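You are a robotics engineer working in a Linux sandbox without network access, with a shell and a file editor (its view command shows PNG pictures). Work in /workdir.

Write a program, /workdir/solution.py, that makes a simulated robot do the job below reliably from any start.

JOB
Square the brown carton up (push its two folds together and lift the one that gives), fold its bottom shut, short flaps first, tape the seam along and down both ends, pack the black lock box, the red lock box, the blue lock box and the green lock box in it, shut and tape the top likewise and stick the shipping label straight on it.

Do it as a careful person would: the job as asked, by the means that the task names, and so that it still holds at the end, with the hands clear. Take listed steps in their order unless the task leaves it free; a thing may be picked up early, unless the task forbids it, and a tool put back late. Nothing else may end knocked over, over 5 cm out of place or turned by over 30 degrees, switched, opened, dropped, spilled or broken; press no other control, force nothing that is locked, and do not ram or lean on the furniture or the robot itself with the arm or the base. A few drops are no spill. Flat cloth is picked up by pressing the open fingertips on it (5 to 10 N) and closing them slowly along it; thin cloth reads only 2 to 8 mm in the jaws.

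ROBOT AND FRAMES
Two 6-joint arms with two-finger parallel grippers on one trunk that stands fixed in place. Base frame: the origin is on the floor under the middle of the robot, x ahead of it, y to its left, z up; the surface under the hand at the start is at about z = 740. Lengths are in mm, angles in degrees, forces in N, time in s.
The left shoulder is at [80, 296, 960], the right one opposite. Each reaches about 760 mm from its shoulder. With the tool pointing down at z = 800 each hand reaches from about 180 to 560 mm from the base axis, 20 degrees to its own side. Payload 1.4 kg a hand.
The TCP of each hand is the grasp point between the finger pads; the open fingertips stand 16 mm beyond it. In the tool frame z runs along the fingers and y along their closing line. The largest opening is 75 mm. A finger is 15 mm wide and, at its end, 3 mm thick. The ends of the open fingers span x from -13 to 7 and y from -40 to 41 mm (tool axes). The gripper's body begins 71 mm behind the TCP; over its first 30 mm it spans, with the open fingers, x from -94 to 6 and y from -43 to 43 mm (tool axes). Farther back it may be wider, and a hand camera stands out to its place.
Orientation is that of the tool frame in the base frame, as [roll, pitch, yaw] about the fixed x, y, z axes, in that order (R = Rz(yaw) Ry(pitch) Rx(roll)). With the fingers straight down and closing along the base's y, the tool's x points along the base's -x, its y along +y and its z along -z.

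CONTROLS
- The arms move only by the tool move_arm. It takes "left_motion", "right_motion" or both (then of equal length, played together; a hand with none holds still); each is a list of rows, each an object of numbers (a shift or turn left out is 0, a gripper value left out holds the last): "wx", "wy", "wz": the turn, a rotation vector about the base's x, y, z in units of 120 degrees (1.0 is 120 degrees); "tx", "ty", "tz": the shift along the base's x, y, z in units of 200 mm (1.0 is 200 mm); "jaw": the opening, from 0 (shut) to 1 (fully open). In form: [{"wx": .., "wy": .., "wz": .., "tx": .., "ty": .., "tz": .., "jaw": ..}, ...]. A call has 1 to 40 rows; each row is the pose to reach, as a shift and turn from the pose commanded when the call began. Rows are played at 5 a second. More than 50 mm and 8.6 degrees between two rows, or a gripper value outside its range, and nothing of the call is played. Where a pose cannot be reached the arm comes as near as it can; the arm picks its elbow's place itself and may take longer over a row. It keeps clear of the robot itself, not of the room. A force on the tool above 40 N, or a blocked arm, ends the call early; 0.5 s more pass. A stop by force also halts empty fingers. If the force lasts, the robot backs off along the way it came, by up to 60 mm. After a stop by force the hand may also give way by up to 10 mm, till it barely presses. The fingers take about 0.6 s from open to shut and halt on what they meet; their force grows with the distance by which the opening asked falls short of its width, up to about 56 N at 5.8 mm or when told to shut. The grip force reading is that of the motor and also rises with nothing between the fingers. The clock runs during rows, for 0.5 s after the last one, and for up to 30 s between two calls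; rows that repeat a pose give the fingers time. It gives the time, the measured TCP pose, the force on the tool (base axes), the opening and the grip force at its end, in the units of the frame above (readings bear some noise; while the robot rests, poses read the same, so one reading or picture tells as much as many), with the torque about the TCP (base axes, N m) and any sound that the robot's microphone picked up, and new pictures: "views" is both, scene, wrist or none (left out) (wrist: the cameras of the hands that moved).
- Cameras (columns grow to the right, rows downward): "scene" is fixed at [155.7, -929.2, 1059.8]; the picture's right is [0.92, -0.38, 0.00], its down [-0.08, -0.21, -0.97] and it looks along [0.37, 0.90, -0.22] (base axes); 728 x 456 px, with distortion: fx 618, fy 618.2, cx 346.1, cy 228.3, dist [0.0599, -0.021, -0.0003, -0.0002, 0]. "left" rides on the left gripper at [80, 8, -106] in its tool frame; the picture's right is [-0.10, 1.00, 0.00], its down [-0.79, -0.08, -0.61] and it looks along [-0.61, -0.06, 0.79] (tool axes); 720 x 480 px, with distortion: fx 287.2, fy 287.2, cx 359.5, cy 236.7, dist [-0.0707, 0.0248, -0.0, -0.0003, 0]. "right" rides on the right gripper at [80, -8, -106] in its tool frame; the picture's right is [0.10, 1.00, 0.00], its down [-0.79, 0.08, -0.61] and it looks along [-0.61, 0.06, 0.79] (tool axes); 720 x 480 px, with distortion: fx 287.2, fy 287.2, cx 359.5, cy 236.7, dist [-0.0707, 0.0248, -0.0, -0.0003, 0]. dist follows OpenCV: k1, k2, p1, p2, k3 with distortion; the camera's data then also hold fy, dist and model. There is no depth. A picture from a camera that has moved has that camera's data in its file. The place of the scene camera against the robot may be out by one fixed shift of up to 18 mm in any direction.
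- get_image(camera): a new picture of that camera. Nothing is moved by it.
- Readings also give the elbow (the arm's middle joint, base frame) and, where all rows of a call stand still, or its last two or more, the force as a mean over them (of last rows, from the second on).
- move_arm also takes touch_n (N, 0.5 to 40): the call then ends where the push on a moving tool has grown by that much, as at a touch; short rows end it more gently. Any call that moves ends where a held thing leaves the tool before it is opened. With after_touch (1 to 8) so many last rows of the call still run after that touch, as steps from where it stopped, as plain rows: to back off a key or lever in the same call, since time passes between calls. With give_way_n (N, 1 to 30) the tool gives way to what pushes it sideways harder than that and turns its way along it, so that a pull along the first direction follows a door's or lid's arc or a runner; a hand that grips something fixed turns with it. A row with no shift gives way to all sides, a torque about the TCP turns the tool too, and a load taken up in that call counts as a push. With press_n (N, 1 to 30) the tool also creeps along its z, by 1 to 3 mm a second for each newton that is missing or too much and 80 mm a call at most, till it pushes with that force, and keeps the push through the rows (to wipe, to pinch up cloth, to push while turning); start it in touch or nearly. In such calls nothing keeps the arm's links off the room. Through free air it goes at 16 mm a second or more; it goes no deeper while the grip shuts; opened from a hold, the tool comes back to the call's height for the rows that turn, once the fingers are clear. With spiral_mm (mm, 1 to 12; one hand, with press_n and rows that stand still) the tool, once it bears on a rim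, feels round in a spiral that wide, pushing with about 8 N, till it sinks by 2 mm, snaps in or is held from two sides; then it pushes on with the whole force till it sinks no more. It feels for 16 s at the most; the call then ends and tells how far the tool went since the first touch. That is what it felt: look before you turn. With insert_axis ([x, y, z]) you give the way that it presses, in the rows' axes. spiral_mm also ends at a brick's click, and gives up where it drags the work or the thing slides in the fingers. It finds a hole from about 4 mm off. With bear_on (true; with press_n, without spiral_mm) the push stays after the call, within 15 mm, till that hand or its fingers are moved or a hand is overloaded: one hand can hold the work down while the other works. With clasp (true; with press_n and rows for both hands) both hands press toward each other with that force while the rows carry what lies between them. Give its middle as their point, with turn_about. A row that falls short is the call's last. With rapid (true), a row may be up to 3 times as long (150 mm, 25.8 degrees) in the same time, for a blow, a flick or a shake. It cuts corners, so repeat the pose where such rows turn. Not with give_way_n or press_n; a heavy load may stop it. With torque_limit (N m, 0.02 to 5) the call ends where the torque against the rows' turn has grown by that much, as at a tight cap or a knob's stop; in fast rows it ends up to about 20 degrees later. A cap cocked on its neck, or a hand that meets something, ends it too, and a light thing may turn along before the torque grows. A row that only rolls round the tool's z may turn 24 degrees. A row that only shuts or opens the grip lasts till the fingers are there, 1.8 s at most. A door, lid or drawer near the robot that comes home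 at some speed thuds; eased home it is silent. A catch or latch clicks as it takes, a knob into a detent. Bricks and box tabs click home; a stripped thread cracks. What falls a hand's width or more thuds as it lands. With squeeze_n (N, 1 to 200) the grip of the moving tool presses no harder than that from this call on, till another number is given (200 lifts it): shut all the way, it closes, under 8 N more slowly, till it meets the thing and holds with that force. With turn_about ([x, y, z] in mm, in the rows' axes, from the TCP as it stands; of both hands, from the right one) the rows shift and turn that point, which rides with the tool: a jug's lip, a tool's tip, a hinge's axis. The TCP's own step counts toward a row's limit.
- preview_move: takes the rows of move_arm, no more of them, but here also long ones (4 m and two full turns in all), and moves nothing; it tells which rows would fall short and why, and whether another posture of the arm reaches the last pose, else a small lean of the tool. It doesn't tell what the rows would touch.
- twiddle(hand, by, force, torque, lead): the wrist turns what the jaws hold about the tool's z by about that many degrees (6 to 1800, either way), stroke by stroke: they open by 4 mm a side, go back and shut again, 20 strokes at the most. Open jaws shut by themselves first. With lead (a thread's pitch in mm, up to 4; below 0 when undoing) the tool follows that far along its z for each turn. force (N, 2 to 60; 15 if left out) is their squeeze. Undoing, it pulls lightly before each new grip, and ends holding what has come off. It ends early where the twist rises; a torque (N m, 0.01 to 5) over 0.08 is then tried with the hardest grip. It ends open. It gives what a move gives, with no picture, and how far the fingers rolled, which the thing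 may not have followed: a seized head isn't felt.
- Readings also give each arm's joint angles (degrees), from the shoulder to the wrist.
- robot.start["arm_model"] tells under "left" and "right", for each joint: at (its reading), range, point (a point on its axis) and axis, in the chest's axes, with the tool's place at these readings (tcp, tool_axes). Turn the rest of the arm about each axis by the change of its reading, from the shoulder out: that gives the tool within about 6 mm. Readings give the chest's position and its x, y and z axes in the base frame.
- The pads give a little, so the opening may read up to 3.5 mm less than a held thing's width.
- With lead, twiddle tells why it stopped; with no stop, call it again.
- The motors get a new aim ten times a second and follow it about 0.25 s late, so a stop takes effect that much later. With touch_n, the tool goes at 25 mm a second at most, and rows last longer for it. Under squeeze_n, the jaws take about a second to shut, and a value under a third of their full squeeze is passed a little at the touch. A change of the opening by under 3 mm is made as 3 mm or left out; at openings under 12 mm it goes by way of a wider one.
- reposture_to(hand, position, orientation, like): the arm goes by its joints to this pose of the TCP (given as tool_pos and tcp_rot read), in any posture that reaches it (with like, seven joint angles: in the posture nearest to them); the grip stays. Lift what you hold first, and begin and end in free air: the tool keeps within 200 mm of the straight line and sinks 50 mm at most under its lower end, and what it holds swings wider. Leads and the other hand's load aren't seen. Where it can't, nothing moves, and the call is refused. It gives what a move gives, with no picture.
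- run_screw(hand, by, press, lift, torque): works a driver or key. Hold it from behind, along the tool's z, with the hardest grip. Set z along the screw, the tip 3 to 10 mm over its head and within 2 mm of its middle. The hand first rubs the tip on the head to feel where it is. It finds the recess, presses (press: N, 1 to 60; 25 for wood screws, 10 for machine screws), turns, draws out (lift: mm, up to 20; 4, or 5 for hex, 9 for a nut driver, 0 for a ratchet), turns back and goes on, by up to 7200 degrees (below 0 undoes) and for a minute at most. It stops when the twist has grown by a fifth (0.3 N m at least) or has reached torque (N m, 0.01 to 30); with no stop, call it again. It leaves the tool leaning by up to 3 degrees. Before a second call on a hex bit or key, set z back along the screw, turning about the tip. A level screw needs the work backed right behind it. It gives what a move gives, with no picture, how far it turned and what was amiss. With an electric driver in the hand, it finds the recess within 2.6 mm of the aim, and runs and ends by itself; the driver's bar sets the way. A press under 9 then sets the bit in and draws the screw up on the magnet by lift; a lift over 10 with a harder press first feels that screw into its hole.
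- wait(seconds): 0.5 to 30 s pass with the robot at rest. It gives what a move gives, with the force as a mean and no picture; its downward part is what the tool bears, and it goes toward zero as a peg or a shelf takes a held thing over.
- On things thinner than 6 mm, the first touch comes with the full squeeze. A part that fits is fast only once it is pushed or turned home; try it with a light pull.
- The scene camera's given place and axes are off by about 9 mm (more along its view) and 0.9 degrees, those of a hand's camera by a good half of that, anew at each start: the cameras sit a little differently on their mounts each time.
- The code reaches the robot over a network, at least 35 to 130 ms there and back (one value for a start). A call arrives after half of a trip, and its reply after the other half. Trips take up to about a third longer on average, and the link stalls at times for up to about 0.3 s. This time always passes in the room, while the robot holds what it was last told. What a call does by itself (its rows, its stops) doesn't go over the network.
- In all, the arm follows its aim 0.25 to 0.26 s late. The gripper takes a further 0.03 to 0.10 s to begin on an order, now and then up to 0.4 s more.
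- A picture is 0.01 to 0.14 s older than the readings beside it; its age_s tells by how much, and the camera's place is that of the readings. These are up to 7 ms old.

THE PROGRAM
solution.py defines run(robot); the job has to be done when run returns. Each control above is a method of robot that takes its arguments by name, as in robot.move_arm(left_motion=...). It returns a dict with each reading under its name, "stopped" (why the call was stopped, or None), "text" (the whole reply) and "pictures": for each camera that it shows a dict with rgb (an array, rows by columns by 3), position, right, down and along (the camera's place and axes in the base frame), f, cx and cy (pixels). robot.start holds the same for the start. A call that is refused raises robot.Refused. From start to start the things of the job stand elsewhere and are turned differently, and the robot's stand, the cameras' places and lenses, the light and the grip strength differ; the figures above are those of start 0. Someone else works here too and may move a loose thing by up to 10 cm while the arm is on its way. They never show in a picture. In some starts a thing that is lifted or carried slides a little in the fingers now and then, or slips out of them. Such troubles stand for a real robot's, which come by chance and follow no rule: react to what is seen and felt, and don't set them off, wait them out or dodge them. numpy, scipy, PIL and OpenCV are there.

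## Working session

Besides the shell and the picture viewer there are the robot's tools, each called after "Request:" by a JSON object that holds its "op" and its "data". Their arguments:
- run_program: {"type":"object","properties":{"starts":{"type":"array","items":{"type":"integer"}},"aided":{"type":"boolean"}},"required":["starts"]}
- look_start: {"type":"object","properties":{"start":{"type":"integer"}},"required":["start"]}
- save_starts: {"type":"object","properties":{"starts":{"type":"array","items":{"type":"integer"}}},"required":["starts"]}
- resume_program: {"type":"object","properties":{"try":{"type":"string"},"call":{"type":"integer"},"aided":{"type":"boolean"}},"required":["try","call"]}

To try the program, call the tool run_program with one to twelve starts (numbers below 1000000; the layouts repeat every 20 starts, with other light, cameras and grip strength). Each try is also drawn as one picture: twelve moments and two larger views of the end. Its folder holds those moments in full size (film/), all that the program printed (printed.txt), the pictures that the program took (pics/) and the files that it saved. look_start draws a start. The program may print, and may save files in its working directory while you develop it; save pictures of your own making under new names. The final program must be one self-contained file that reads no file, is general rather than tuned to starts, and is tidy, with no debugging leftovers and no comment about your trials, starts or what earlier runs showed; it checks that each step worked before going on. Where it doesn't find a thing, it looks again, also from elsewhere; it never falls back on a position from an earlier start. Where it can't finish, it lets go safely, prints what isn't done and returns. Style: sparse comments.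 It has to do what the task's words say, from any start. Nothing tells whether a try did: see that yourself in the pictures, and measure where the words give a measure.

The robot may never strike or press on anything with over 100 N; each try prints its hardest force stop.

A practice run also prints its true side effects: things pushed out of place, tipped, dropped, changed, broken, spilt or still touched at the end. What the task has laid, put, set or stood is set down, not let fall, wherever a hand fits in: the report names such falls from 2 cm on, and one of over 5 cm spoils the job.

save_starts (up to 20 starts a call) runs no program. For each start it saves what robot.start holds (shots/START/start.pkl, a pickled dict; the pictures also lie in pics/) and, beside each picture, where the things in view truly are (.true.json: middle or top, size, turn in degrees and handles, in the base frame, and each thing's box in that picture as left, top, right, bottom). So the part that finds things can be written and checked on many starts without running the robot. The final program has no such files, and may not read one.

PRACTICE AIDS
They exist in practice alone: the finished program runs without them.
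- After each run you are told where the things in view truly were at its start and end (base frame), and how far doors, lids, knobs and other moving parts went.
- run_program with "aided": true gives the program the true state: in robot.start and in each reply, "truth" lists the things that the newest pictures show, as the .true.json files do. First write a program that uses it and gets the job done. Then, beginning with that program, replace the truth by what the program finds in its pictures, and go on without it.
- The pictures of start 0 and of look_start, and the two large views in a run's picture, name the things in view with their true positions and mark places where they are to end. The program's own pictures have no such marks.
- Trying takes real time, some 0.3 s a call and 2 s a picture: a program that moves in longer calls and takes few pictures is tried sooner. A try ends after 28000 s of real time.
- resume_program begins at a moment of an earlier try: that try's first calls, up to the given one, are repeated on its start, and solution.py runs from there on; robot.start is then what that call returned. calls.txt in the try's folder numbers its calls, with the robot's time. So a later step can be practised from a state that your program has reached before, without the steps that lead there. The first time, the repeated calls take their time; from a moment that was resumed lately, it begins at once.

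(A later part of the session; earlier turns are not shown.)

```bash
cd /workdir; ls dev; wc -l dev/*.py | tail -50; cat dev/s.sh dev/show.sh dev/build.sh dev/final.sh
```

```text
all.sh
bak081
bak082
bound.pkl
boxes.py
build.sh
bx.py
cal0.pkl
cal1.pkl
cal11.pkl
camerr.py
chk.py
chk2.py
core.py
core_old.py
dr.sh
dry.py
e1.py
e10.py
e11.py
e12.py
e13.py
e14.py
e15.py
e16.py
e17.py
e18.py
e19.py
e2.py
e20.py
e21.py
e22.py
e23.py
e24.py
e25.py
e26.py
e27.py
e28.py
e29.py
e3.py
e30.py
e31.py
e32.py
e33.py
e4.py
e40.py
e41.py
e42.py
e43.py
e44.py
e45.py
e46.py
e5.py
e50.py
e51.py
e52.py
e53.py
e54.py
e55.py
e6.py
e7.py
e8.py
e9.py
e_cal.py
ed.py
final.sh
find.py
fit1.py
fold.py
fold_old.py
fr.py
gun.py
job.py
job_clasp_old.py
kin0.py
kp.py
label.py
lag.py
last.sh
lay.py
layouts.pkl
lg.py
lib.py
main.py
mont.py
motion.py
motion_old.py
o.sh
ov.py
p1.py
pack.py
pick_cal.py
pv.py
pv2.py
pv3.py
r1.py
r2.py
r3.py
r4.py
r5.py
r6.py
r7.py
rig.py
rig0.py
s.sh
scan.py
sfm.py
show.sh
sight.py
snd.py
space.py
t_carry.py
t_edge.py
t_flip.py
t_ik.py
t_land.py
t_slide.py
t_sp.py
t_sp2.py
t_sv.py
t_ud.py
trk.py
vision.py
   160 dev/fold_old.py
    18 dev/fr.py
   281 dev/gun.py
   280 dev/job.py
    34 dev/job_clasp_old.py
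    19 dev/kin0.py
    15 dev/kp.py
   149 dev/label.py
    16 dev/lag.py
    24 dev/lay.py
     9 dev/lg.py
    83 dev/lib.py
    87 dev/main.py
    21 dev/mont.py
   351 dev/motion.py
   167 dev/motion_old.py
    18 dev/ov.py
    19 dev/p1.py
   149 dev/pack.py
    11 dev/pick_cal.py
    13 dev/pv.py
    27 dev/pv2.py
    28 dev/pv3.py
    15 dev/r1.py
    22 dev/r2.py
    22 dev/r3.py
     9 dev/r4.py
    10 dev/r5.py
    23 dev/r6.py
    24 dev/r7.py
   200 dev/rig.py
   170 dev/rig0.py
    36 dev/scan.py
    84 dev/sfm.py
   213 dev/sight.py
    12 dev/snd.py
    50 dev/space.py
     8 dev/t_carry.py
    13 dev/t_edge.py
    20 dev/t_flip.py
    23 dev/t_ik.py
    22 dev/t_land.py
    18 dev/t_slide.py
    14 dev/t_sp.py
    22 dev/t_sp2.py
     9 dev/t_sv.py
    14 dev/t_ud.py
     9 dev/trk.py
   210 dev/vision.py
  5509 total
#!/bin/bash
# s.sh run starts...: compact logs
cd /workdir; r=$1; shift
for s in "$@"; do echo "== $s"; sed -E 's/^(#[0-9]+) t=.* (heard: .*|stopped: .{0,70}).*$/\1 \2/; s/bb=90 fb=90 lb=90 rb=90//; s/([0-9]\.[0-9][0-9])[0-9]{3,}/\1/g; s/\. / /g; s/\.\]/]/g; s/ +/ /g; s/\[ /[/g; s/ \]/]/g; s/ lock box//; s/brown carton/flat/; s/blue tape gun/gun/' runs/${r}_start$s/out.txt | grep -v "^resumed" | grep -E "${G:-.}" | cut -c1-${W:-170} | tail -n ${T:-200}; tail -n 3 runs/${r}_start$s/printed.txt | cut -c1-200; done
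#!/bin/bash
# show.sh run first last: log lines between two call numbers
awk -v a="$2" -v b="$3" '{n=-1} /^#[0-9]+ /{n=substr($1,2)+0} /^ +(MOVED |found |box |gun |label )?[0-9]+ /{n=($1+0>0)?$1+0:$2+0} /^STEP/{n=$(NF-2)+0} n>=0{c=n} c>=a && c<=b {print}' /workdir/runs/$1/out.txt | sed -E 's/([0-9]\.[0-9][0-9])[0-9]{3,}/\1/g; s/\. / /g; s/\.\]/]/g; s/ +/ /g; s/\[ /[/g; s/ \]/]/g; s/[fblr]b=90 //g; s/ stops so far.*//; s/ t=[0-9.]+ \([0-9]+\)//' | grep -E "${G:-.}" | cut -c1-${W:-220}
#!/bin/bash
cd /workdir/dev; cat core.py vision.py sight.py space.py motion.py find.py boxes.py job.py gun.py fold.py pack.py label.py main.py rig.py "$@" > ../solution.py; python3 -m py_compile ../solution.py
#!/bin/bash
cd /workdir/dev
{ cat <<'H'
"""Squares up a flat carton, folds and tapes its bottom, packs four lock boxes, shuts and tapes the top and labels it."""
H
cat core.py vision.py sight.py space.py motion.py find.py boxes.py job.py gun.py fold.py pack.py label.py main.py | grep -v '# dev$'
cat <<'T'


def run(robot):
    Packer(robot).work_through()
T
} > ../solution.py
python3 -m py_compile ../solution.py && wc ../solution.py
```

```bash
cd /workdir; cat dev/core.py dev/motion.py dev/space.py
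```

```text
from contextlib import contextmanager, suppress
from functools import cached_property, partial

import numpy as np
import cv2
from scipy.optimize import least_squares
from scipy.spatial.transform import Rotation

HANDS = ('left', 'right')
X, Y, Z = np.eye(3)
norm = np.linalg.norm


def unit(v):
    return np.asarray(v, float) / norm(v, axis=-1, keepdims=True)


def turn(axis, deg=None):
    v = np.asarray(axis, float) if deg is None else unit(axis) * np.asarray(deg, float)[..., None]
    return Rotation.from_rotvec(v.reshape(-1, 3), degrees=True).as_matrix().reshape(v.shape + (3,))


def rotvec(R):
    return Rotation.from_matrix(R.reshape(-1, 3, 3)).as_rotvec(degrees=True).reshape(R.shape[:-1])


def pose(p=(0, 0, 0), R=np.eye(3)):
    p = np.asarray(p, float)
    T = np.zeros(np.broadcast_shapes(p.shape[:-1], R.shape[:-2]) + (4, 4))
    T[..., :3, :3], T[..., :3, 3], T[..., 3, 3] = R, p, 1
    return T


def inv(T):
    R = T[..., :3, :3].swapaxes(-1, -2)
    return pose(-(R @ T[..., :3, 3:])[..., 0], R)


def apply(T, pts):
    pts = np.asarray(pts, float)
    if T.ndim == 2:
        return pts @ T[:3, :3].T + T[:3, 3]
    return (T[..., :3, :3] @ pts[..., None])[..., 0] + T[..., :3, 3]


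def shifted(T, d):
    return pose(T[..., :3, 3] + d, T[..., :3, :3])


def blend(A, B, a):
    a = np.asarray(a, float)[..., None]
    return pose(A[:3, 3] * (1 - a) + B[:3, 3] * a, turn(a * rotvec(B[:3, :3] @ A[:3, :3].T)) @ A[:3, :3])


def apart(A, B):
    cos = ((A[..., :3, :3] * B[..., :3, :3]).sum((-1, -2)) - 1) / 2
    return norm(A[..., :3, 3] - B[..., :3, 3], axis=-1), np.degrees(np.arccos(np.clip(cos, -1, 1)))


def near(A, B, mm, degrees):
    return np.less(apart(A, B), (mm, degrees)).all()


def axes(z, x=None, y=None):
    z = unit(z)
    if x is not None:
        y = np.cross(z, x)
    x = unit(np.cross(y, z))
    return np.c_[x, np.cross(z, x), z]


def heading(deg):
    return np.array([np.cos(np.radians(deg)), np.sin(np.radians(deg)), 0.])


def bearing(v):
    return np.degrees(np.arctan2(v[1], v[0]))


def wrap(deg, period=360.):
    return (deg + period / 2) % period - period / 2


def combinations(*values):
    return [a.ravel() for a in np.meshgrid(*values, indexing='ij')]


DOWN = axes(-Z, x=-X)
LOW = np.array([-148., -88, 2, -88, 2, -118])
HIGH = np.array([173., 118, 175, 88, 178, 118])
SIDE = {'left': 1., 'right': -1.}
WRIST_TO_TCP = np.array([44., 0., 166.3])


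def hinge(p, k, deg):
    T = np.zeros(np.shape(deg) + (4, 4))
    i, j = (k + 1) % 3, (k + 2) % 3
    T[..., i, i] = T[..., j, j] = np.cos(np.radians(deg))
    T[..., j, i] = np.sin(np.radians(deg))
    T[..., i, j] = -T[..., j, i]
    T[..., k, k], T[..., :3, 3], T[..., 3, 3] = 1, p, 1
    return T


FLANGE = pose(R=turn(Y, 90)) @ pose(WRIST_TO_TCP)


def chain(hand, q):
    """The frames of an arm's six links and of its tool."""
    s, q = SIDE[hand], np.moveaxis(q, -1, 0)
    out = [hinge([60, 300 * s, 960], 2, -s * q[0])]
    for joint in (([20, 0, 0], 1, q[1]), ([0, 0, 264], 1, q[2] - 90), ([245, 0, 60], 1, q[3]),
                  ([74, 0, 0], 2, s * (q[4] - 90)), ([0, 0, 0], 0, -s * q[5])):
        out.append(out[-1] @ hinge(*joint))
    return out + [out[-1] @ FLANGE]


def fk(hand, q):
    return chain(hand, q)[-1]


def ik(hand, T):
    """Joint angles for a tool pose, and by how much (mm) the arm could still stretch."""
    s = SIDE[hand]
    x, y, z = np.moveaxis(apply(T, -WRIST_TO_TCP) - [60, 300 * s, 960], -1, 0)
    yaw = np.arctan2(y, x)
    L = hinge(0, 2, -np.degrees(yaw)) @ T
    side = np.arcsin(np.clip(L[..., 1, 2], -1, 1))
    pitch = np.arctan2(-L[..., 2, 2], L[..., 0, 2])
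    roll = np.arctan2(L[..., 1, 0], L[..., 1, 1])
    r, z = np.hypot(x, y) - 20 - 74 * np.cos(pitch), z + 74 * np.sin(pitch)
    d, fore = np.hypot(r, z), np.hypot(245, 60)
    spare = 264 + fore - d
    d = np.clip(d, 20, 264 + fore)
    q1 = np.arctan2(r, z) - np.arccos(np.clip((264 ** 2 + d * d - fore ** 2) / (528 * d), -1, 1))
    q2 = np.arccos(np.clip((d * d - 264 ** 2 - fore ** 2) / (528 * fore), -1, 1)) + np.arctan2(60, 245)
    q = np.degrees(np.stack([-s * yaw, q1, q2, wrap(pitch - q1 - q2 + np.pi / 2, 2 * np.pi), np.pi / 2 + s * side, -s * roll], -1))
    return q, spare


LINK_MASSES = ((1, [0, 0, 132], 1.47), (2, [122, 0, 50], .98), (3, [50, 0, 20], .47), (4, [20, 0, 0], .4),
               (5, [90, 0, 0], .5), (6, [80, 0, -106], .08))


def joint_axes(hand, frames):
    s = SIDE[hand]
    local = (-s * Z, Y, Y, Y, s * Z, -s * X)
    return np.stack([T[..., :3, :3] @ a for T, a in zip(frames, local)], -2), np.stack([T[..., :3, 3] for T in frames[:6]], -2)


def weight_torques(hand, q, load=None):
    frames = chain(hand, q)
    A, O = joint_axes(hand, frames)
    tau = 0
    for link, centre, mass in LINK_MASSES + ((load,) if load else ()):
        r = apply(frames[link], centre)[..., None, :] - O
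        tau = tau + 9.81e-3 * mass * (A[..., 1] * r[..., 0] - A[..., 0] * r[..., 1]) * (np.arange(6) <= link)
    return tau


class ArmModel:
    """Maps motor readings to true poses: joint offsets (6), camera mount (6), joint give per N m (6), base (6)."""
    MEAN = np.array([0.] * 12 + [0, .05, .05, .5, .9, 1.] + [0, -.9, 0, 0, 0, 0])
    SPREAD = np.array([3, 2, 2, 4, 3, 6] + [.5] * 3 + [3.5] * 3 + [1e-3, .04, .08, .3, .4, .3] + [.5, .5, 1e-3] + [30.] * 3)

    def __init__(self, hand):
        self.hand = hand
        self.par = self.MEAN.copy()
        self.load = None

    def base(self):
        foot = pose([60, 300 * SIDE[self.hand], 960])
        return foot @ pose(self.par[21:], turn(self.par[18:21])) @ inv(foot)

    def error(self, q):
        return self.par[:6] + self.par[12:18] * weight_torques(self.hand, q, self.load)

    def placed(self, q):
        return self.base() @ fk(self.hand, q + self.error(q))

    def true(self, read):
        return self.placed(ik(self.hand, read)[0])

    def joints(self, true):
        q = ik(self.hand, inv(self.base()) @ true)[0]
        return q - self.error(q - self.par[:6])

    def room(self, true):
        """Degrees left to the nearest joint limit; negative where the pose is out of reach."""
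        q, spare = ik(self.hand, inv(self.base()) @ true)
        q = q - self.par[:6]
        return np.min([(q - LOW).min(-1), (HIGH - q).min(-1), np.where(spare < 0, spare - 8, 99), q[..., 2] - 22], 0)

    def camera(self, read, told):
        mount = inv(read) @ told
        return self.true(read) @ mount @ pose(self.par[9:12], turn(self.par[6:9]))


STIFFNESS = np.array([80., 80, 80, 10, 10, 10])
STICTION = np.array([.25, .7, .6, .65, .6, .45])
TIP = np.array([-1.5, 0, 16.5])
NOTHING = np.zeros((0, 4))


class Failed(Exception):
    pass


class Stopped(Failed):
    pass


def facing(yaw=0, tilt=0, side=0, roll=0):
    """Tool axes: fingers down, tilted forward, swung to the left, rolled, and all that turned about the vertical."""
    return turn(Z, yaw) @ turn(X, side) @ turn(-Y, tilt) @ DOWN @ turn(Z, roll)


def tip_at(p, R, point=TIP):
    return pose(p, R) @ pose(-np.asarray(point, float))


RESTS = {h: pose([60, 300 * s, 0], turn(Z, s * np.arange(0, 81, 10))) @ pose([180, 30 * s, 990], facing(0, 15)) for h, s in SIDE.items()}


class Arm(ArmModel):
    """An arm's wanted joints, with the leads that make up for joint friction and for the force to be exerted."""

    def __init__(self, hand, read):
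        super().__init__(hand)
        self.read = self.aim = read
        self.q = ik(hand, read)[0]
        self.lead, self.push, self.point = np.zeros(6), np.zeros(3), TIP
        self.width, self.jaw, self.held = 75., 75., NOTHING

    @property
    def now(self):
        q = ik(self.hand, self.read)[0]
        return self.placed(q - self.par[12:18] * (self.lever(q) @ self.push))

    @property
    def goal(self):
        return self.placed(self.q)

    @property
    def tip(self):
        return apply(self.now, self.point)

    @property
    def lag(self):
        return apply(self.goal, self.point) - self.tip

    @property
    def gripping(self):
        return self.jaw == 0 and self.width > .8

    @property
    def idle(self):
        return self.load is None and not self.push.any() and not self.gripping

    def balls(self, T, width=None):
        return balls(self.hand, T, np.r_[hand_balls(self.hand, self.width if width is None else width), self.held])

    def hold(self, grip, balls, middle=(0, 0, 0), mass=0):
        """Takes on a thing, given by its spheres and its weight in its own frame, in which the tool is at grip."""
        self.load = (6, apply(inv(grip), middle), mass)
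        self.held = np.c_[apply(inv(grip), balls[:, :3]), balls[:, 3]]

    @contextmanager
    def supposing(self, **values):
        before = {name: getattr(self, name) for name in values}
        self.__dict__.update(values)
        try:
            yield
        finally:
            self.__dict__.update(before)

    def drop(self):
        self.held, self.load, self.point = NOTHING, None, TIP

    def lever(self, q):
        frames = chain(self.hand, q)
        A, O = joint_axes(self.hand, frames)
        return np.cross(A, apply(frames[6], self.point)[..., None, :] - O) / 1000

    def borne(self, q):
        return weight_torques(self.hand, q) - weight_torques(self.hand, q, self.load) if self.load else 0

    def step(self, q, push):
        self.lead = np.clip(self.lead + 2 * (q - self.q), -.8 * STICTION, .8 * STICTION)
        self.q, self.push = q, push
        return fk(self.hand, np.clip(q + self.lead + self.ahead(q), LOW, HIGH))

    def ahead(self, q):
        torque = self.lever(q) @ self.push
        return np.degrees((torque + self.borne(q)) / STIFFNESS) + self.par[12:18] * torque

    def exerted(self):
        """The force on the surroundings, from how far the joints trail their aim."""
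        q = ik(self.hand, self.read)[0]
        torque = STIFFNESS * np.radians(ik(self.hand, self.aim)[0] - q - self.lead) - self.borne(q)
        w = 1 / (STIFFNESS * np.radians(STICTION))
        return np.linalg.lstsq(self.lever(q) * w[:, None], torque * w, rcond=None)[0]

    def rest(self):
        self.aim, self.q = self.read, ik(self.hand, self.read)[0]
        self.lead, self.push = np.zeros(6), np.zeros(3)

    def within_reach(self, T):
        room = self.room(T)
        if room.min() < 0:
            raise Failed(f'the {self.hand} hand cannot reach {T[room.argmin(), :3, 3].round()}')
        return self.joints(T)


class Body:
    """Both arms, moved in the true base frame."""

    def __init__(self, robot):
        self.robot, self.reply = robot, robot.start
        self.arms = {h: Arm(h, self.reading(h)) for h in HANDS}
        self.left, self.right = self.arms['left'], self.arms['right']
        self.blocks, self.carrying, self.doubt = dict(FURNITURE), None, 0

    def reading(self, h):
        return pose(self.reply[h + '_tool_pos'], Rotation.from_euler('xyz', self.reply[h + '_tcp_rot'], degrees=True).as_matrix())

    def take(self, reply):
        self.reply = reply
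        for h, arm in self.arms.items():
            arm.read, arm.width = self.reading(h), reply[h + '_gripper_width']

    def view(self, h):
        arm = self.arms[h]
        view = View(self.reply['pictures'][h], h, arm.read, arm.width)
        view.T = arm.camera(view.read, view.told)
        return view

    def other(self, h):
        return self.right if h == 'left' else self.left

    def arm_gap(self, left, right, widths=(None, None)):
        """Room between the arms, both as they truly stand and as the robot's own guard reckons."""
        true, aimed = [], []
        for arm, T, width in zip((self.left, self.right), (left, right), widths):
            q = arm.joints(T)
            true += arm.balls(T, width)
            with arm.supposing(held=NOTHING):
                aimed += guarded(*arm.balls(fk(arm.hand, q + arm.ahead(q)), width))
        return np.minimum(ball_gap(*true), ball_gap(*aimed) - 10)

    def gaps(self, h, T, skip=(), width=None, alone=False):
        """Room between an arm and each thing, itself and, last, the other arm."""
        P, r = self.arms[h].balls(T, width)
        gaps = [block_gap(P[..., 4:, :], r[4:], *b) for name, b in self.blocks.items() if not name.startswith(skip)]
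        gaps.append(ball_gap(P[..., :4, :], r[:4], P[..., 9:, :], r[9:]) + 10)
        if not alone:
            gaps.append(ball_gap(*guarded(P, r), *guarded(*self.other(h).balls(self.other(h).goal))) - 15)
        return np.array(gaps)

    def clearance(self, *args):
        return self.gaps(*args).min(0)

    def play(self, paths, jaw=None, push=None, hold=0, views=None, **options):
        n = max(len(p) for p in paths.values())
        options = {'squeeze_n': 200, **options} if jaw else options
        aims = {}
        for h, path in paths.items():
            arm = self.arms[h]
            arm.jaw = (jaw or {}).get(h, arm.jaw)
            before, after = arm.push, np.asarray((push or {}).get(h, arm.push), float)
            aims[h] = [arm.step(path[min(i, len(path) - 1)], before + (after - before) * min(1, (i + 1) / n)) for i in range(n + hold)]
        rows, last = [], {h: self.arms[h].aim for h in paths}
        for i in range(n + hold):
            parts = int(max(max(np.array(apart(last[h], aims[h][i])) / [49, 8.4]) for h in paths)) + 1
            rows += [{h: blend(last[h], aims[h][i], (k + 1) / parts) for h in paths} for k in range(parts)]
            last = rows[-1]
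        for k in range(0, len(rows), 40):
            args = dict(options, views=views) if views and k + 40 >= len(rows) else dict(options)
            for h in paths:
                arm, args[h + '_motion'] = self.arms[h], []
                A = arm.aim
                for row in rows[k:k + 40]:
                    arm.aim = T = row[h]
                    v = np.r_[rotvec(T[:3, :3] @ A[:3, :3].T) / 120, (T[:3, 3] - A[:3, 3]) / 200]
                    args[h + '_motion'].append(dict(zip(('wx', 'wy', 'wz', 'tx', 'ty', 'tz'), map(float, v))))
                    if h in (jaw or {}):
                        args[h + '_motion'][-1]['jaw'] = float(np.clip(jaw[h] / 75, 0, 1))
            self.take(self.robot.move_arm(**args))
            if self.reply['stopped'] or any('out of reach' in key for key in self.reply):
                for h in HANDS if self.reply['stopped'] else paths:
                    self.arms[h].rest()
                raise Stopped(self.reply['stopped'] or 'an arm fell short of its aim')

    def go(self, left=None, right=None, speed=150., spin=38., rows=1, **options):
        """Straight moves through the given poses; two hands keep step with each other."""
        given = {h: np.reshape(g, (-1, 4, 4)) for h, g in zip(HANDS, (left, right)) if g is not None}
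        goals = {h: np.concatenate([[self.arms[h].goal], g]) for h, g in zip(given, np.broadcast_arrays(*given.values()))}
        steps = [apart(g[:-1], g[1:]) for g in goals.values()]
        times = np.r_[0, np.cumsum(np.max([np.maximum(d / speed, a / spin) for d, a in steps], 0) + 1e-4)]
        at = np.interp(np.linspace(0, times[-1], max(int(5 * times[-1]) + 1, rows) + 1)[1:], times, np.arange(len(times)))
        index = np.minimum(at.astype(int), len(times) - 2)
        return self.play({h: self.arms[h].within_reach(np.array([blend(g[i], g[i + 1], a - i) for i, a in zip(index, at)]))
                          for h, g in goals.items()}, **options)

    def stay(self, *hands, **options):
        return self.play({h: [self.arms[h].q] for h in hands}, **options)

    def release(self, h, width):
        """Lets the surface take the weight over, then opens."""
        self.arms[h].drop()
        self.carrying = None
        with suppress(Stopped):
            self.stay(h, hold=1)
        self.stay(h, jaw={h: width}, hold=2)

    def above(self, h, height):
        """The hand's pose raised, and leant as far as its reach demands."""
        arm = self.arms[h]
        out = np.cross(unit((arm.goal[:3, 3] - [60, 300 * SIDE[h], 0]) * [1, 1, 0]), Z)
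        T = pose(arm.goal[:3, 3] + height * Z, turn(out, np.arange(0, 31, 3)) @ arm.goal[:3, :3])
        return T[np.argmax(np.minimum(arm.room(T), 3))]

    def between(self, h, a, b, speed=230., spin=40.):
        T = fk(h, np.linspace(a, b, 11))
        d, turned = apart(T[:-1], T[1:])
        return np.linspace(a, b, int(50 * max(d.max() / speed, turned.max() / spin)) + 2)[1:]

    def route(self, h, goal, skip=(), width=None):
        print('   TIGHT', h, self.count, self.gaps(h, goal, skip, width).argmin(), self.clearance(h, goal, skip, width).round()) if self.clearance(h, goal, skip, width) < -3 else 0  # dev
        ends = [(goal if hand == h else self.arms[hand].goal)[None] for hand in HANDS]
        free = self.clearance(h, goal, skip, width, True) > -14 and self.arm_gap(*ends)[0] > -8
        for margin, rise in ((25, 70), (18, 70), (12, 100), (18, 500), (5, 150), (5, 500), (0, 500)) if free else ():
            path = self.search(h, goal, skip, width, margin, rise)
            if path is not None:
                return path
        raise Failed(f'no free way for the {h} hand to {goal[:3, 3].round()}')

    def search(self, h, goal, skip, width, margin, rise):
        """The shortest free way in joint space over at most two out of many random stops, which are not much higher than its ends."""
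        arm, rng = self.arms[h], np.random.default_rng([margin, rise, self.doubt])
        ends = np.array([arm.goal, goal])
        a, b = arm.q, arm.within_reach(ends[1:])[0]
        tight = self.gaps(h, ends, skip, width)[:, None] - 3

        def clear(q):
            T = arm.placed(q)
            need = (tight + margin / 80 * norm(T[:, None, :3, 3] - ends[:, :3, 3], axis=-1)).min(2)
            return (self.gaps(h, T, skip, width) - np.minimum(need, margin)).min(0)

        if clear(self.between(h, a, b, 80, 20)).min() >= 0:
            return self.between(h, a, b)

        def passable(A, B):
            A, B = np.broadcast_arrays(A, B)
            ok = np.ones(len(A), bool)
            for t in (8, 1, 15, 4, 12, 2, 6, 10, 14, 3, 5, 7, 9, 11, 13):
                if ok.any():
                    ok[ok] = clear(A[ok] + (B - A)[ok] * t / 16) >= 0
            return ok

        T = blend(*ends, np.clip(rng.uniform(-.6, 1.6, 240), 0, 1))
        shift = rng.uniform(0, 160, (240, 1)) * Z - rng.uniform(0, 70, (240, 1)) * T[:, :3, 2] + rng.normal(0, 1, (240, 3)) * rng.uniform(20, 70, (240, 1))
        T = pose(T[:, :3, 3] + shift, turn(rng.normal(0, 8, (240, 3))) @ T[:, :3, :3])
        loose = a + (b - a) * rng.random((120, 1)) + rng.normal(0, 1, (120, 6)) * rng.uniform(5, 35, (120, 1))
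        stops = np.r_[arm.joints(T[arm.room(T) > 0]), loose[((loose > LOW + 5) & (loose < HIGH - 8)).all(1) & (loose[:, 2] > 25)]]
        stops = stops[(clear(stops) > 0) & (arm.placed(stops)[:, 2, 3] < ends[:, 2, 3].max(initial=1000) + rise)]
        A, B = np.r_[[a], stops[passable(a, stops)]], np.r_[[b], stops[passable(b, stops)]]
        far = lambda d: norm(d * [2, 2, 1.5, 1, 1, .7], axis=-1)
        order = np.argsort((far(A - a)[:, None] + far(A[:, None] - B) + far(B - b)).ravel())
        for part in (order[:80], order[80:1600:12], rng.permutation(order)[:200]):
            i, j = np.divmod(part, len(B))
            ok = passable(A[i], B[j])
            for p, q in zip(A[i[ok]], B[j[ok]]):
                legs = [leg for leg in ((a, p), (p, q), (q, b)) if far(leg[0] - leg[1]) > 0]
                if all(clear(self.between(h, *leg, 80, 20)).min() >= -2 for leg in legs):
                    return np.concatenate([self.between(h, *leg) for leg in legs])
        return None

    def free_route(self, h, goal, skip, width):
        """A route, for which the other arm steps aside if it is idle and in the way."""
        arm, other = self.arms[h], self.other(h)
        if other.idle:
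            if self.gaps(h, goal, skip, width)[-1] > 8:
                with suppress(Failed):
                    return self.route(h, goal, skip, width)
            with arm.supposing(q=arm.joints(goal)):
                aside = self.resting_pose(other.hand)
            print('   aside', other.hand, self.count, aside[:3, 3])  # dev
            self.play({other.hand: self.route(other.hand, aside)})
        return self.route(h, goal, skip, width)

    def travel(self, left=None, right=None, skip=(), **options):
        """Free moves round all known things; both hands at once where their ways stay apart."""
        goals = {h: g for h, g in zip(HANDS, (left, right)) if g is not None}
        widths = {h: max(self.arms[h].width, options.get('jaw', {}).get(h, 0)) for h in goals}
        if len(goals) == 1:
            (h, goal), = goals.items()
            return self.play({h: self.free_route(h, goal, skip, widths[h])}, **options)
        first = max(HANDS, key=lambda h: self.clearance(h, goals[h], skip))
        second, arm = self.other(first).hand, self.arms[first]
        paths = {first: self.route(first, goals[first], skip, widths[first])}
        with arm.supposing(q=paths[first][-1]):
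            paths[second] = self.route(second, goals[second], skip, widths[second])
        for delay in range(0, len(paths[first]) + 4, 4):
            both = {first: paths[first], second: np.r_[np.tile(self.arms[second].q, (delay, 1)), paths[second]]}
            rows = np.arange(max(map(len, both.values())))
            gap = self.arm_gap(*[self.arms[h].placed(both[h][np.minimum(rows, len(both[h]) - 1)]) for h in HANDS])
            if gap.min() >= min(25, gap[0], gap[-1]) - 2:
                break
        return self.play(both, **options)

    def resting_pose(self, h):
        return RESTS[h][np.argmax(np.minimum(self.clearance(h, RESTS[h]), 35))]

    def park(self, *hands):
        goals = {h: self.resting_pose(h) for h in hands if apart(self.arms[h].goal, RESTS[h])[0].min() > 5}
        if goals:
            self.travel(**goals)

    def ranked(self, h, T, skip=(), width=None, bonus=0., alone=True, most=15, count=200):
        """The tool paths T[i] that are within reach and free, best first, with their scores. After trouble the choice is varied."""
        room = np.minimum(self.arms[h].room(T).min(1), 15)
        bonus = bonus - np.random.default_rng(self.doubt).uniform(0, 3 * self.doubt, len(T))
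        steady = np.abs(np.diff(ik(h, T)[0], axis=1)).max((1, 2), initial=0) < 45
        order = np.argsort(-room - bonus)
        order = order[((room > 2) & steady)[order]]
        found = []
        for k in range(0, min(len(order), 1600), 40):
            i = order[k:k + 40]
            gap = self.clearance(h, T[i], skip, width, alone).min(1)
            found += [(min(r, g / most * 15) + b, j) for j, r, g, b in zip(i, room[i], gap, bonus[i]) if g > 0]
            if len(found) >= count:
                break
        return sorted(found, reverse=True)

    def pair(self, paths, ranks, widths=(0, 0)):
        """Of two hands' ranked paths, the best two that keep apart."""
        pairs = sorted(((a + b, i, j) for a, i in ranks['left'] for b, j in ranks['right']), reverse=True)
        pairs = np.array(pairs[:60] + pairs[60::max(len(pairs) // 240, 1)]).reshape(-1, 3)
        best = (-999, None, None)
        for k in range(0, len(pairs), 20):
            score, i, j = pairs[k:k + 20].T
            i, j = i.astype(int), j.astype(int)
            gap = self.arm_gap(paths['left'][i], paths['right'][j], widths).min(1)
            score = np.where(gap > 4, score + np.minimum(gap, 20), -999)
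            best = max(best, (score.max(), i[score.argmax()], j[score.argmax()]), key=lambda b: b[0])
        return best


def finger_balls(width):
    rows = ((14, 2, 4.5, -4), (7, 2.5, 4, -11), (0, 3, 3.5, -17), (-10, 4.5, 2, -26), (-21, 6, .5, -35), (-39, 10, -3, -58), (-56, 12, -5, -88))
    return np.array([[x, s * (width / 2 + r), z, r] for z, r, a, b in rows for x in np.linspace(a, b, int((a - b) / (r + 9)) + 2) for s in (1, -1)])


def hand_balls(hand, width):
    """Spheres (x, y, z, radius) that cover the gripper and its camera, in the tool frame."""
    rail = [[x, y, -76, 11] for x in np.linspace(-84, -4, 5) for y in (-33, -11, 11, 33)]
    motor = [[-44, 0, z, 30] for z in (-112, -138, -166)] + [[-84, 0, -96, 14]]
    camera = [[x, 4 * SIDE[hand], -118, 7] for x in range(-5, 66, 10)] + [[88, 8 * SIDE[hand], -116, 21]]
    return np.r_[finger_balls(width), rail, motor, camera]


LINK_BALLS = ((1, [[0, 0, z, 42] for z in (70, 135, 200, 264)]), (2, [[x, 0, 63, 41] for x in (50, 100, 150, 200, 240)]),
              (3, [[0, 0, 0, 42], [30, 0, 35, 39], [58, 0, 63, 39], [74, 0, 35, 30], [74, 0, 75, 30]]))


def balls(hand, T, on_tool):
    frames = chain(hand, ik(hand, T)[0])[:6] + [T]
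    parts = [(frames[link][..., None, :, :], np.array(b, float)) for link, b in LINK_BALLS + ((6, on_tool),)]
    return np.concatenate([apply(F, b[:, :3]) for F, b in parts], -2), np.concatenate([b[:, 3] for F, b in parts])


def guarded(P, r):
    """The robot's own guard takes the links to be thicker than they are."""
    return P, r + 18 * (np.arange(len(r)) < 14)


def block(T, lo, hi):
    lo, hi = np.array(lo, float), np.array(hi, float)
    return T @ pose((lo + hi) / 2), (hi - lo) / 2


def block_gap(P, r, frame, half):
    d = np.abs(apply(inv(frame), P)) - half
    return (norm(np.maximum(d, 0), axis=-1) + np.minimum(d.max(-1), 0) - r).min(-1)


def ball_gap(P, r, Q, s):
    d = (P * P).sum(-1)[..., None] + (Q * Q).sum(-1)[..., None, :] - 2 * P @ Q.swapaxes(-1, -2)
    return (np.sqrt(np.maximum(d, 0)) - r[:, None] - s).min((-1, -2))


FURNITURE = {'table': block(pose(), [-500, -1500, 0], [1500, 1500, TABLE]),
             'platform': block(pose(), [-200, -420, 0], [163, 420, 912]),
             'trunk': block(pose(), [-200, -200, 900], [30, 200, 1500]),
             'left foot': block(pose([60, 300, 900]), [-55, -55, 0], [55, 55, 100]),
             'right foot': block(pose([60, -300, 900]), [-55, -55, 0], [55, 55, 100])}
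```

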